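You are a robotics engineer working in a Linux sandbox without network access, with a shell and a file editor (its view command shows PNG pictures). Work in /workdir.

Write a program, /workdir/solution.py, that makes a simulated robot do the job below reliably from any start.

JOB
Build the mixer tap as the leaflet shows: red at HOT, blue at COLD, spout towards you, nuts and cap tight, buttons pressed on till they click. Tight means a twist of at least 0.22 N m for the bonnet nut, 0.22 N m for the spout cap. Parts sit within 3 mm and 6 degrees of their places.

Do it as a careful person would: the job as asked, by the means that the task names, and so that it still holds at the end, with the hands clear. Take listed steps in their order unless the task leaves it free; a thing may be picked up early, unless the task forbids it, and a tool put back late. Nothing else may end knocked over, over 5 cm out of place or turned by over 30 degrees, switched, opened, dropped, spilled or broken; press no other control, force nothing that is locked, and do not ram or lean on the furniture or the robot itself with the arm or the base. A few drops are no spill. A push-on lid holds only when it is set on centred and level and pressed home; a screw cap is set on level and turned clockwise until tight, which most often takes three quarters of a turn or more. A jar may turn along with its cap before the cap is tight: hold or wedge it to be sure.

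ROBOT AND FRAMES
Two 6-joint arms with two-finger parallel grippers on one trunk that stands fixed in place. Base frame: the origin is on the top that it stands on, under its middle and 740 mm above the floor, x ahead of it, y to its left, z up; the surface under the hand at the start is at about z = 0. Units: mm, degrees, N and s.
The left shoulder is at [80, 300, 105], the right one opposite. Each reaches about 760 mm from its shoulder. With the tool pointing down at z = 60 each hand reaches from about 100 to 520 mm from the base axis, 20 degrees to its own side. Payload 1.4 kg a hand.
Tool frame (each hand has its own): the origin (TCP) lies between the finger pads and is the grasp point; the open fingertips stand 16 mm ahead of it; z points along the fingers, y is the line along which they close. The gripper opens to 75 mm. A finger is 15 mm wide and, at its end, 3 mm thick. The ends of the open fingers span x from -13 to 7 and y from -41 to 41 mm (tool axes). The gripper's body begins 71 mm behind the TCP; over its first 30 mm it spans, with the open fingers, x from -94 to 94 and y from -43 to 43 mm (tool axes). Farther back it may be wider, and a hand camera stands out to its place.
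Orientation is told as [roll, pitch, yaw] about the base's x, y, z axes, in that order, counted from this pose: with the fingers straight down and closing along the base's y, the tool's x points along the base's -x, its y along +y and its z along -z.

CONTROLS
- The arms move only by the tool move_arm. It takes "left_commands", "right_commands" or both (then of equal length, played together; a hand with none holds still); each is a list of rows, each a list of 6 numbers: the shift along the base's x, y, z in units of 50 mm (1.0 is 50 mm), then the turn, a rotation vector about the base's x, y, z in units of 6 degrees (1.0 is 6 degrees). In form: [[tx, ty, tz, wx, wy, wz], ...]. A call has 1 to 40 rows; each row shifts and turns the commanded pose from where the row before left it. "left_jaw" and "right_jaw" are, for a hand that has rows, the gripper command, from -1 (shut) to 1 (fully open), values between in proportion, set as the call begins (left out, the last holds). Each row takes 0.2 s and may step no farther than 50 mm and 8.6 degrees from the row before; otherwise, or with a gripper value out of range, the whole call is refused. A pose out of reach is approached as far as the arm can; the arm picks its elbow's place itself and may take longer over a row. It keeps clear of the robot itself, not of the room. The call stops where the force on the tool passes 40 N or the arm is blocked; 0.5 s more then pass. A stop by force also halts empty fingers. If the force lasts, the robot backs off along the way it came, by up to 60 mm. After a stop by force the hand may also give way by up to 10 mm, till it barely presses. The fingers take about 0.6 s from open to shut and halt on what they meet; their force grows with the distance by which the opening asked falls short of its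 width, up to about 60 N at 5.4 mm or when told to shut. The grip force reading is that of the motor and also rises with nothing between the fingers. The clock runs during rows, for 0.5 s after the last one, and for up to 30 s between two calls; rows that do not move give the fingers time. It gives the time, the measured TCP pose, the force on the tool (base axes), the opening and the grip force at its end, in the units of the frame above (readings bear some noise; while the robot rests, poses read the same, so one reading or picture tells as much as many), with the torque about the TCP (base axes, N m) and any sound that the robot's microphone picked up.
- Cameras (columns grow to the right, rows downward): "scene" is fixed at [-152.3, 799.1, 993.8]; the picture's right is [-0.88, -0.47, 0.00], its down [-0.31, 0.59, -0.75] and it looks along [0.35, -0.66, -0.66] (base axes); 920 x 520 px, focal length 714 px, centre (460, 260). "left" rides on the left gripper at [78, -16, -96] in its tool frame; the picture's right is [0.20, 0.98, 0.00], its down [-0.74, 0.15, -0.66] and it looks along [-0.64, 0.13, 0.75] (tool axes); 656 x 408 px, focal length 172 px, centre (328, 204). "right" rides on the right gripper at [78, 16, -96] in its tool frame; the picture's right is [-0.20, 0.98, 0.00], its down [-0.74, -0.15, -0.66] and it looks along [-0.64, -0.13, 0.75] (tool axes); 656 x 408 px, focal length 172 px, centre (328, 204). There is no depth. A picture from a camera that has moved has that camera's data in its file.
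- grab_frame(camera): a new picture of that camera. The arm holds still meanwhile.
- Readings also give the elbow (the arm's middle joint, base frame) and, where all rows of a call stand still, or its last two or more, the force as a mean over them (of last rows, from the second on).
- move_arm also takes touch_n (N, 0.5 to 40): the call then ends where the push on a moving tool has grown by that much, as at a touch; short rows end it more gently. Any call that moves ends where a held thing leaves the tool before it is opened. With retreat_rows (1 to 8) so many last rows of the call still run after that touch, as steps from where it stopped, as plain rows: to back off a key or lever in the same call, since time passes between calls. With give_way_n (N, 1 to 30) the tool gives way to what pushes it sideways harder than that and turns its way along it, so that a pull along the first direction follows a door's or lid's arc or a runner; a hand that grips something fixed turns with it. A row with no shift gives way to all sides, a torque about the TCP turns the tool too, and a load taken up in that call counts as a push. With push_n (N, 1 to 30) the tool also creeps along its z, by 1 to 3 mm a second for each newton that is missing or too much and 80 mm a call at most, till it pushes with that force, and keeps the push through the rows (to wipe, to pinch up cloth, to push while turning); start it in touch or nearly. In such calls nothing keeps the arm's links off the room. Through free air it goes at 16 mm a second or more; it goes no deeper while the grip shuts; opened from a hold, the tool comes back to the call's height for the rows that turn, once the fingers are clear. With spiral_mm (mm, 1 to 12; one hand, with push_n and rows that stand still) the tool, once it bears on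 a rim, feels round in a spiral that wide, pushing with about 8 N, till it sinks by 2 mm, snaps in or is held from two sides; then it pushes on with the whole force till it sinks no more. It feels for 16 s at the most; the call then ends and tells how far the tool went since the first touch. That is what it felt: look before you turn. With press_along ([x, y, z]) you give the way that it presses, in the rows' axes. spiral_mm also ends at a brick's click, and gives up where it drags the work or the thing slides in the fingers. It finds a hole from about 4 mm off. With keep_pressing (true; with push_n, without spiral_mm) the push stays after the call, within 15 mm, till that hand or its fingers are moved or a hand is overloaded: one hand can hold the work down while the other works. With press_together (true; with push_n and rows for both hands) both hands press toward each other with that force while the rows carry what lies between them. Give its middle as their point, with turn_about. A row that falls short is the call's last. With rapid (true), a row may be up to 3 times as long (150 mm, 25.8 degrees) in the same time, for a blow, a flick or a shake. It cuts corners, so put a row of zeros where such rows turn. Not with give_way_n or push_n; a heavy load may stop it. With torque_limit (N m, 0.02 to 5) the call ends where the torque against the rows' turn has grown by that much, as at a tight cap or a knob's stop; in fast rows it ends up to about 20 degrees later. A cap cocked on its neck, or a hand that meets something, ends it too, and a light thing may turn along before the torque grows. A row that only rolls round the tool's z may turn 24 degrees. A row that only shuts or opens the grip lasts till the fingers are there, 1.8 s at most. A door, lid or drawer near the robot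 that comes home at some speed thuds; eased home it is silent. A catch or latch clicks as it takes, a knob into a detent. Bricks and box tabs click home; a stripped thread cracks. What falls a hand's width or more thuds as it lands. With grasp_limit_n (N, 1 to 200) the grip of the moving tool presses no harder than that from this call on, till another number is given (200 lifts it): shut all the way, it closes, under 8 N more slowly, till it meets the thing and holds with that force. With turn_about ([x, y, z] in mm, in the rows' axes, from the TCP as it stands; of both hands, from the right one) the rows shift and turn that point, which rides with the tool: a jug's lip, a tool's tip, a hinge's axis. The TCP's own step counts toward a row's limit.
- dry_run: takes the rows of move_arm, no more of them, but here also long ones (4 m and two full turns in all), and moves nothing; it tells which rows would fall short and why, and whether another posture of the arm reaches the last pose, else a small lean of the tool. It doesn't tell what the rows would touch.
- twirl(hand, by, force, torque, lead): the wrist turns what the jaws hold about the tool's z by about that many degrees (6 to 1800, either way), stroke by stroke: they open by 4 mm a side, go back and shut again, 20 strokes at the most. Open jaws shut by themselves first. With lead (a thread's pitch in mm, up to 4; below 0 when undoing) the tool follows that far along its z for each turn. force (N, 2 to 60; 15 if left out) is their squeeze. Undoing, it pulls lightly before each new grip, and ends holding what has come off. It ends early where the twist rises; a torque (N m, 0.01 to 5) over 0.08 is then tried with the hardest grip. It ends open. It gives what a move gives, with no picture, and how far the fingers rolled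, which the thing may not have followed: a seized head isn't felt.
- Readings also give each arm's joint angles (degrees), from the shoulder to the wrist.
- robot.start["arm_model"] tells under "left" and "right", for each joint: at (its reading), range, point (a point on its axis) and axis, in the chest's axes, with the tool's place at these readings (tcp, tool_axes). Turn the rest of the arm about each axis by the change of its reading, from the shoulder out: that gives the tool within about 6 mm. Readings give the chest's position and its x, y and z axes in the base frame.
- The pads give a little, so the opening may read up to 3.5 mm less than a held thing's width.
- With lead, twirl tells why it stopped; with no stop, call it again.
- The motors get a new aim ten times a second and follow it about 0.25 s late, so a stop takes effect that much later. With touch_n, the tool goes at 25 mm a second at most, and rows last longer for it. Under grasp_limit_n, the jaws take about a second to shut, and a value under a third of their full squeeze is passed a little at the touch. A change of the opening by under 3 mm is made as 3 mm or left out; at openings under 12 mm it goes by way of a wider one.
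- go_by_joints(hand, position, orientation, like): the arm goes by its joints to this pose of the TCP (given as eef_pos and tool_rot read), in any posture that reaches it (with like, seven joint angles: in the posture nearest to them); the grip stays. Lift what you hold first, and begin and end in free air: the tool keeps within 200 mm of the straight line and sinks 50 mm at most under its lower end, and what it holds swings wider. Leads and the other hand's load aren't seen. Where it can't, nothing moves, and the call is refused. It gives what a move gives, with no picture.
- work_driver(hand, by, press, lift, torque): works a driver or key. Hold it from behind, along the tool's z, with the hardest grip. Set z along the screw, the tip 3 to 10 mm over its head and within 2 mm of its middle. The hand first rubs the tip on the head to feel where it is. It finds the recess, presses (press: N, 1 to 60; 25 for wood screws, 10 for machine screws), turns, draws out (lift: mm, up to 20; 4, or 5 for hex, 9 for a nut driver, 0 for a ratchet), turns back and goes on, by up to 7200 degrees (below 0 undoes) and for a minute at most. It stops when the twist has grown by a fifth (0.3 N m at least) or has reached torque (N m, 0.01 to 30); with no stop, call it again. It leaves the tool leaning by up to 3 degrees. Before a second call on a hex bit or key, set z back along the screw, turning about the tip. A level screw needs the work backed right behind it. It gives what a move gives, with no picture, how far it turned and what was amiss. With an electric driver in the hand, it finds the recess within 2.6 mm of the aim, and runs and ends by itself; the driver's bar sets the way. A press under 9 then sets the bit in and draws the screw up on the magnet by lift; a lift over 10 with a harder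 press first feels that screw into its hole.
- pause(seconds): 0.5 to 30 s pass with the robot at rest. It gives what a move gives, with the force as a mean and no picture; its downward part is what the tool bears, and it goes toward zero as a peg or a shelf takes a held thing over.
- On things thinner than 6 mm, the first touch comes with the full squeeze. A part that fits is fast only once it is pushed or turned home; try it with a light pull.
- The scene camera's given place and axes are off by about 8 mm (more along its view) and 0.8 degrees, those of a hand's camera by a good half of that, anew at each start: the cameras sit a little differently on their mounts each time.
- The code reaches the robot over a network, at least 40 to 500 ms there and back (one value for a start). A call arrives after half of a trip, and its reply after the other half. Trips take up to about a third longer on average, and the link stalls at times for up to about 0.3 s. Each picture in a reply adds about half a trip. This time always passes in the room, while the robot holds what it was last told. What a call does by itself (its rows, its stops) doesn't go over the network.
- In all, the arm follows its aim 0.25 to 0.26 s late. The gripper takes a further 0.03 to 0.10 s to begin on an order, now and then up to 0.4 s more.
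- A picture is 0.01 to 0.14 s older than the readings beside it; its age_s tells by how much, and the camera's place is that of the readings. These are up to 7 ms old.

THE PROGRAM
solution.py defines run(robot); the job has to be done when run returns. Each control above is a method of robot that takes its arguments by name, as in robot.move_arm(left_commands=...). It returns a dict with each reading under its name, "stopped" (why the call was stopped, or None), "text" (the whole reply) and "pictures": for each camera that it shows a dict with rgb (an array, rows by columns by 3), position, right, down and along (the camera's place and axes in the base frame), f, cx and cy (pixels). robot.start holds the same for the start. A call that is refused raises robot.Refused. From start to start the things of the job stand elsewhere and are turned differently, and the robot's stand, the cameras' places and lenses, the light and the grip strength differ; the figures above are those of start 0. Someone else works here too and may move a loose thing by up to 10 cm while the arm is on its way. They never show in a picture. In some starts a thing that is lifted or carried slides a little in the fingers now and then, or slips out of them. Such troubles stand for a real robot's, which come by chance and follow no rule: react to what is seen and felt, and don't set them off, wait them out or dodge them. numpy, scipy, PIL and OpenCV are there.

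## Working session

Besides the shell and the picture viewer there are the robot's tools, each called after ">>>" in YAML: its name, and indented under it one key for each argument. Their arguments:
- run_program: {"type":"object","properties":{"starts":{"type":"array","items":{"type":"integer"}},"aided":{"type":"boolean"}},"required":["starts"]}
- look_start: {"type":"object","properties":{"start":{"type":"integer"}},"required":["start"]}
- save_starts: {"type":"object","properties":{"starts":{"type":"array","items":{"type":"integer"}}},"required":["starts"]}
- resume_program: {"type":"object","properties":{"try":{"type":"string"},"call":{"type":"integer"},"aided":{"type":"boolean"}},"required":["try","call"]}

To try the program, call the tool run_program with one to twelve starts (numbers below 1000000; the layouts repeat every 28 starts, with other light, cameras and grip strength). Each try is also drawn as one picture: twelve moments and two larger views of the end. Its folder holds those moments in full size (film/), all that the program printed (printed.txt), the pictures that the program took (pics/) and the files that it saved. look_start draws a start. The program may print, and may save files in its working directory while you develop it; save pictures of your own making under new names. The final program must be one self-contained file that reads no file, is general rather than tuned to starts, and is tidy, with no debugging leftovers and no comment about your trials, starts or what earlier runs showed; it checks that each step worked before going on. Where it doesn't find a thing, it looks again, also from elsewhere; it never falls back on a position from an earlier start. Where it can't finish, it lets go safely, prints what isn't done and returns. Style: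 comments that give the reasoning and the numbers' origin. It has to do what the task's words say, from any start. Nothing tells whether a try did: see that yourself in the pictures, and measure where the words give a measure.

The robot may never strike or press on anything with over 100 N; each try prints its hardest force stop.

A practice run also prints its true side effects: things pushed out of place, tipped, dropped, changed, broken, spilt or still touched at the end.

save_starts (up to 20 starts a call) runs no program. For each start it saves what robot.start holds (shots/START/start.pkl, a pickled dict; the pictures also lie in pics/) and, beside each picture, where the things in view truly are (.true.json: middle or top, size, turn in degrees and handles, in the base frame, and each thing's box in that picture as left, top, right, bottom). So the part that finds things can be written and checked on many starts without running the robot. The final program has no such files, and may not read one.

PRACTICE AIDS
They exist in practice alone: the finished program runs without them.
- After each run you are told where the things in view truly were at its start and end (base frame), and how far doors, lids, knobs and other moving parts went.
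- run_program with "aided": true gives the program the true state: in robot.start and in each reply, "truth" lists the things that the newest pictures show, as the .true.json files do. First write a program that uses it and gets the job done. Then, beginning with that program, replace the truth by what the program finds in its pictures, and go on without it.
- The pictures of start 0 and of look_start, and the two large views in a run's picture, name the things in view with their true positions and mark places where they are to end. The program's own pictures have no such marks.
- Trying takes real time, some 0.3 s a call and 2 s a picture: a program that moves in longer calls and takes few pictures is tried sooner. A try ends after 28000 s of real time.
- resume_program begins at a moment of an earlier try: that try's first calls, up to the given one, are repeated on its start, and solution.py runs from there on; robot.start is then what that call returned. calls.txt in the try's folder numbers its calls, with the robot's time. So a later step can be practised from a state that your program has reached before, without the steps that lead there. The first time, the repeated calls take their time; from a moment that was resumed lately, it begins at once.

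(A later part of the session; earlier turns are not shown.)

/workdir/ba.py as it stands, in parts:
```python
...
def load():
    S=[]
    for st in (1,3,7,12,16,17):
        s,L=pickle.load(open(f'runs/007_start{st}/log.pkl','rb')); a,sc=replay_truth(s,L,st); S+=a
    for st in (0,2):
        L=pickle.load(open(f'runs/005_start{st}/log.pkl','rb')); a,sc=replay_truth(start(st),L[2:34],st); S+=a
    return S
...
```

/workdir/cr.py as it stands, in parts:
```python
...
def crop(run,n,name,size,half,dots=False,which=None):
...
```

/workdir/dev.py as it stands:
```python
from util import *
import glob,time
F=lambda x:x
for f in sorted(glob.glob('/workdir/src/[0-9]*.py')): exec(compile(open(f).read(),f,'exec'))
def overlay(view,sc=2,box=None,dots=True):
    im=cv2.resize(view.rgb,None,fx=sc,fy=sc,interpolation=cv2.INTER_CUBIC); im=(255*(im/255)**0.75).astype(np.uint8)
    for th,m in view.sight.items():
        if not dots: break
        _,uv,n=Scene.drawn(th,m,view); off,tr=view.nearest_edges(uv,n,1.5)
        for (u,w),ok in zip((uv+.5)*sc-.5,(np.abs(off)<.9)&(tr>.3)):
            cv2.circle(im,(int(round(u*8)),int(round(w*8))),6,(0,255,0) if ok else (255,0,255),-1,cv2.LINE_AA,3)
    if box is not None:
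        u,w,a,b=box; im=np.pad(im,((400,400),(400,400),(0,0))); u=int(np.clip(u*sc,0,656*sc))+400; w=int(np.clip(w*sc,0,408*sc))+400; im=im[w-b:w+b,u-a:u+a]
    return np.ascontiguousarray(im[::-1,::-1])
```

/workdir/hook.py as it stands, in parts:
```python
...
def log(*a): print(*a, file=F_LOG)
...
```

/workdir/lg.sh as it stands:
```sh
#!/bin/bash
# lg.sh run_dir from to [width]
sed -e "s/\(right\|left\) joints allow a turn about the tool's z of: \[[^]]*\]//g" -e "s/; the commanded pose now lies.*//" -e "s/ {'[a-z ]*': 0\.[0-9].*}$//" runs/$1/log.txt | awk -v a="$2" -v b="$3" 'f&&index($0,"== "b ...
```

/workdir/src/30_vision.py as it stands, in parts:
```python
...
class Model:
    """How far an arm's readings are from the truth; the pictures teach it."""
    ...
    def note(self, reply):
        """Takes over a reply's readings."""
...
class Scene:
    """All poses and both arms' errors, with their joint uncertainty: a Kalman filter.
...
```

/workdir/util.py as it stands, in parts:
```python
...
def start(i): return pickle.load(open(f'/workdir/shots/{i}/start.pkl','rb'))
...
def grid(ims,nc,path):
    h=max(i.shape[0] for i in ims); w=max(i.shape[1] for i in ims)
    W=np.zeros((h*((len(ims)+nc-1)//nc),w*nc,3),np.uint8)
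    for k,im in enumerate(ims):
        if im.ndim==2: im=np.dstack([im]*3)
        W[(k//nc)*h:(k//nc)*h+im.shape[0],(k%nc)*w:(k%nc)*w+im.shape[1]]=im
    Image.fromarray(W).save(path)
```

```bash
cd /workdir && export OMP_NUM_THREADS=1 && cat > t5.py <<'E'
from dev import *
np.set_printoptions(precision=2,suppress=True,legacy='1.25')
for st in (1,3,7,12,16,17):
  s,L=pickle.load(open(f'runs/007_start{st}/log.pkl','rb'))
  sc=Scene(); H={h:Model(sc,s,h) for h in('right','left')}
  for hn in H:
    A=[];b=[]
    for l in L:
        if l['cam']!=hn: continue
        h=H[hn]; h.note(l['r']); p,R=h.read
        A.append(np.c_[R,np.eye(3)]); b.append(np.array(l['pic']['position'])-p-R@(78,16*h.side,-96))
    A=np.vstack(A); b=np.concatenate(b); x=np.linalg.solve(A.T@A+np.diag([.02]*3+[.001]*3),A.T@b)
    x0=b.reshape(-1,3).mean(0)
    print(st,hn,x,np.std(b-A@x).round(2),'| nominal',x0,(b.reshape(-1,3)-x0).std(0), '| start', np.array(s['pictures'][hn]['position'])-Model(sc,s,hn).read[0]-Model(sc,s,hn).read[1]@(78,16*h.side,-96))
E
python3 t5.py
```

```text
1 right [ 0.35  0.27 -0.47  0.93  1.29 -0.61] 0.15 | nominal [ 0.52  1.5  -0.21] [0.23 0.21 0.09] | start [ 0.7   1.35 -0.15]
1 left [ 0.16 -0.47 -1.   -0.74 -0.62 -0.4 ] 0.13 | nominal [-1.14 -0.95  0.55] [0.23 0.17 0.18] | start [-1.04 -0.99  0.41]
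3 right [0.31 0.47 0.42 0.97 0.75 0.21] 0.13 | nominal [ 0.7   1.16 -0.25] [0.19 0.17 0.14] | start [ 0.83  1.28 -0.26]
3 left [ 0.57 -0.02 -0.34 -0.6  -0.97  0.26] 0.13 | nominal [-1.15 -0.81  0.52] [0.13 0.27 0.13] | start [-0.73 -0.88  0.91]
7 right [ 0.33  0.28  0.05 -0.75 -0.81 -0.01] 0.13 | nominal [-1.08 -0.58 -0.11] [0.11 0.12 0.22] | start [-1.   -0.35 -0.05]
7 left [ 0.32 -0.69  0.14  0.85  0.7   0.7 ] 0.16 | nominal [0.39 0.16 0.53] [0.23 0.18 0.24] | start [ 0.34 -0.02  0.68]
12 right [ 0.17  0.09  0.5  -1.55 -0.17  0.23] 0.17 | nominal [-1.64 -0.09 -0.28] [0.2  0.18 0.14] | start [-1.74 -0.01 -0.09]
12 left [ 0.32 -0.67 -1.18  1.36  0.34 -0.52] 0.07 | nominal [ 0.74 -0.11  0.6 ] [0.25 0.26 0.1 ] | start [1.03 0.08 0.77]
16 right [ 0.31  0.34 -0.34  1.5  -0.4  -0.47] 0.17 | nominal [ 1.12 -0.14 -0.19] [0.13 0.27 0.18] | start [ 0.93  0.28 -0.36]
16 left [-0.05 -0.5  -0.97 -1.1   0.59 -0.37] 0.12 | nominal [-1.33  0.18  0.59] [0.2  0.16 0.19] | start [-1.38  0.17  0.77]
17 right [ 0.26  0.16 -1.1  -0.22  1.55 -1.3 ] 0.12 | nominal [-0.64  1.64 -0.27] [0.22 0.15 0.18] | start [-0.27  1.65 -0.19]
17 left [ 0.01  0.42 -0.53 -0.16 -1.68  0.39] 0.14 | nominal [-0.13 -1.27  0.9 ] [0.22 0.13 0.12] | start [-0.19 -1.08  0.38]
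```

```bash
cd /workdir && export OMP_NUM_THREADS=1
cat > t6.py <<'E'
from util import *
import pickle,glob
for run in ('009_start1','009_start3'):
  N=len(glob.glob(f'runs/{run}/ov/*.pkl')); out=[]
  for n in range(16,N+1):
    d=pickle.load(open(f'runs/{run}/ov/{n}.pkl','rb'))
    for t in d['things']:
        if t[5] is not None and t[5]<.3 and not t[3] and t[1][2]<20 and 'fing' not in t[0]:
            D=np.linalg.norm(t[1]-d['eye'])
            if D<330 and len(t[4])>20: out.append(f'{n}:{t[0]}@{t[1][1]:.0f} s{t[5]:.2f} d{D:.0f} m{len(t[4])}')
  print(run,N,out)
E
python3 t6.py; grep -n "^==" runs/009_start1/log.txt; tail -12 runs/009_start1/log.txt | cut -c1-250
```

```text
009_start1 180 ['180:bell cover@-317 s0.07 d165 m90']
009_start3 243 ['180:body@-188 s0.13 d135 m31']
33:== base plate 0.0 real 46s
87:== deck cover 0.0 real 129s
194:== valve seat 100.0 real 255s
245:== valve seat -100.0 real 313s
279:== hot cartridge 100.0 real 348s
315:== cold cartridge -100.0 real 393s
376:== bonnet nut 100.0 real 468s
427:== bonnet nut -100.0 real 613s
533:== bell cover 100.0 real 851s
    ~~~~~~~~~^^^^^^^^^^^^
  File "solution.py", line 1430, in mount
    DEV["part"] = part; log(f"== {part.name} {post} real {_time.time() - DEV['t0']:.0f}s"); return _mount(self, part, post)
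                                                                                                   ~~~~~~^^^^^^^^^^^^^^^^^^
  File "solution.py", line 1333, in mount
    self.take(arm, part, lean, take)
    ~~~~~~~~~^^^^^^^^^^^^^^^^^^^^^^^
  File "solution.py", line 1262, in take
    raise Trouble(f"the {part.name} is not where it was")
<run_path>.Trouble: the bell cover is not where it was

END [('base plate', array([-0.1,  0. , 31.1])), ('deck cover', array([ 0.8,  0.7, 34.9])), ('valve seat', array([  0., 100.,  36.])), ('valve seat', array([  -0., -100.,   36.])), ('hot cartridge', array([  0.4, 100. ,  48.2])), ('cold cartridge', ar
```

```bash
cd /workdir && export OMP_NUM_THREADS=1 && python3 cr.py 009_start3 530 "spout:150:6,7,8" "base plate:120:3,13,17" && python3 - <<'E'
import pickle
s=pickle.load(open('/workdir/shots/0/start.pkl','rb')); print(s['arm_model']['right']['range'])
import glob,json
seen={}
for f in sorted(glob.glob('/workdir/shots/*/pics/*.true.json')):
    for t in json.load(open(f))['things']:
        seen.setdefault(t['name'],t)
for k,t in seen.items(): print(k,t['size'],t.get('foot_top_z'),t['yaw'],t['centre'])
E
```

```text
Traceback (most recent call last):
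  File "/workdir/cr.py", line 22, in <module>
    ims+=[crop(run,n,name,size,float(half),a.endswith(':d')) for n in ns.split(',')]
          ~~~~^^^^^^^^^^^^^^^^^^^^^^^^^^^^^^^^^^^^^^^^^^^^^^
  File "/workdir/cr.py", line 9, in crop
    c=[t for t in d['things'] if t[0]==name]; t=min(c,key=lambda t:np.linalg.norm(t[1]-d['tool'][0])); P=t[1]+t[2][:,2]*8
                                                ~~~^^^^^^^^^^^^^^^^^^^^^^^^^^^^^^^^^^^^^^^^^^^^^^^^^^
ValueError: min() iterable argument is empty
```

```bash
cd /workdir && export OMP_NUM_THREADS=1 && python3 - <<'E'
from cr import *
import glob
d=pickle.load(open('runs/009_start3/ov/16.pkl','rb'))
T={t[0]:t for t in d['things']}
sp=T['spout'][1]-T['spout'][2][:,0]*70+[0,0,20]; bp=T['base plate'][1]
print(T['spout'][1:3],bp)
ims=[crop('009_start3',n,sp,530,130) for n in (5,6,7)]+[crop('009_start3',n,bp,530,110) for n in (13,34)]+[crop('009_start3',233,T['diverter'][1],530,90)]
grid(ims,3,'v/a.png')
s=pickle.load(open('/workdir/shots/0/start.pkl','rb')); print(s['arm_model']['right']['range'])
import glob,json
seen={}
for f in sorted(glob.glob('/workdir/shots/*/pics/*.true.json')):
    for t in json.load(open(f))['things']:
        seen.setdefault(t['name'],t)
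for k,t in seen.items(): print(k,t['size'],t.get('foot_top_z'),t['yaw'],t['centre'])
E
```

```text
(array([ 457.4, -382.6,    7.9]), array([[ 1.,  0.,  0.],
       [-0.,  1.,  0.],
       [ 0.,  0.,  1.]])) [334.4 108.6  14. ]
[[-148.0, 173.0], [-88.0, 118.0], [0.0, 0.0], [2.0, 175.0], [-88.0, 88.0], [2.0, 178.0], [-118.0, 118.0]]
base plate [256.0, 55.0, 5.0] [14.0, 19.0] 0.0 [346.0, 127.0, 17.0]
deck cover [260.0, 58.0, 16.0] [0.0, 16.0] -2.0 [319.0, 34.0, 8.0]
valve seat [19.0, 19.0, 10.0] [0.0, 10.0] -112.0 [247.0, -67.0, 5.0]
bell cover [52.0, 52.0, 33.0] [0.0, 33.0] -94.0 [436.0, -212.0, 17.0]
tap knob [44.0, 44.0, 24.0] [0.0, 24.0] -86.0 [406.0, 213.0, 12.0]
bearing ring [41.0, 41.0, 8.0] [0.0, 8.0] -93.0 [179.0, -267.0, 4.0]
cold cartridge [19.0, 19.0, 65.0] [6.0, 71.0] -77.0 [275.0, 231.0, 39.0]
diverter [15.0, 15.0, 29.0] [6.0, 35.0] -77.0 [226.0, 219.0, 21.0]
spout [41.0, 185.0, 64.0] [8.0, 72.0] -89.0 [482.0, -395.0, 40.0]
bonnet nut [39.0, 39.0, 14.0] [0.0, 14.0] -89.0 [426.0, -40.0, 7.0]
hot button [20.0, 20.0, 12.0] [0.0, 12.0] -121.0 [175.0, -201.0, 6.0]
hot cartridge [19.0, 19.0, 65.0] [6.0, 71.0] -99.0 [211.0, 229.0, 39.0]
cold button [20.0, 20.0, 12.0] [0.0, 12.0] -97.0 [225.0, -205.0, 6.0]
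```

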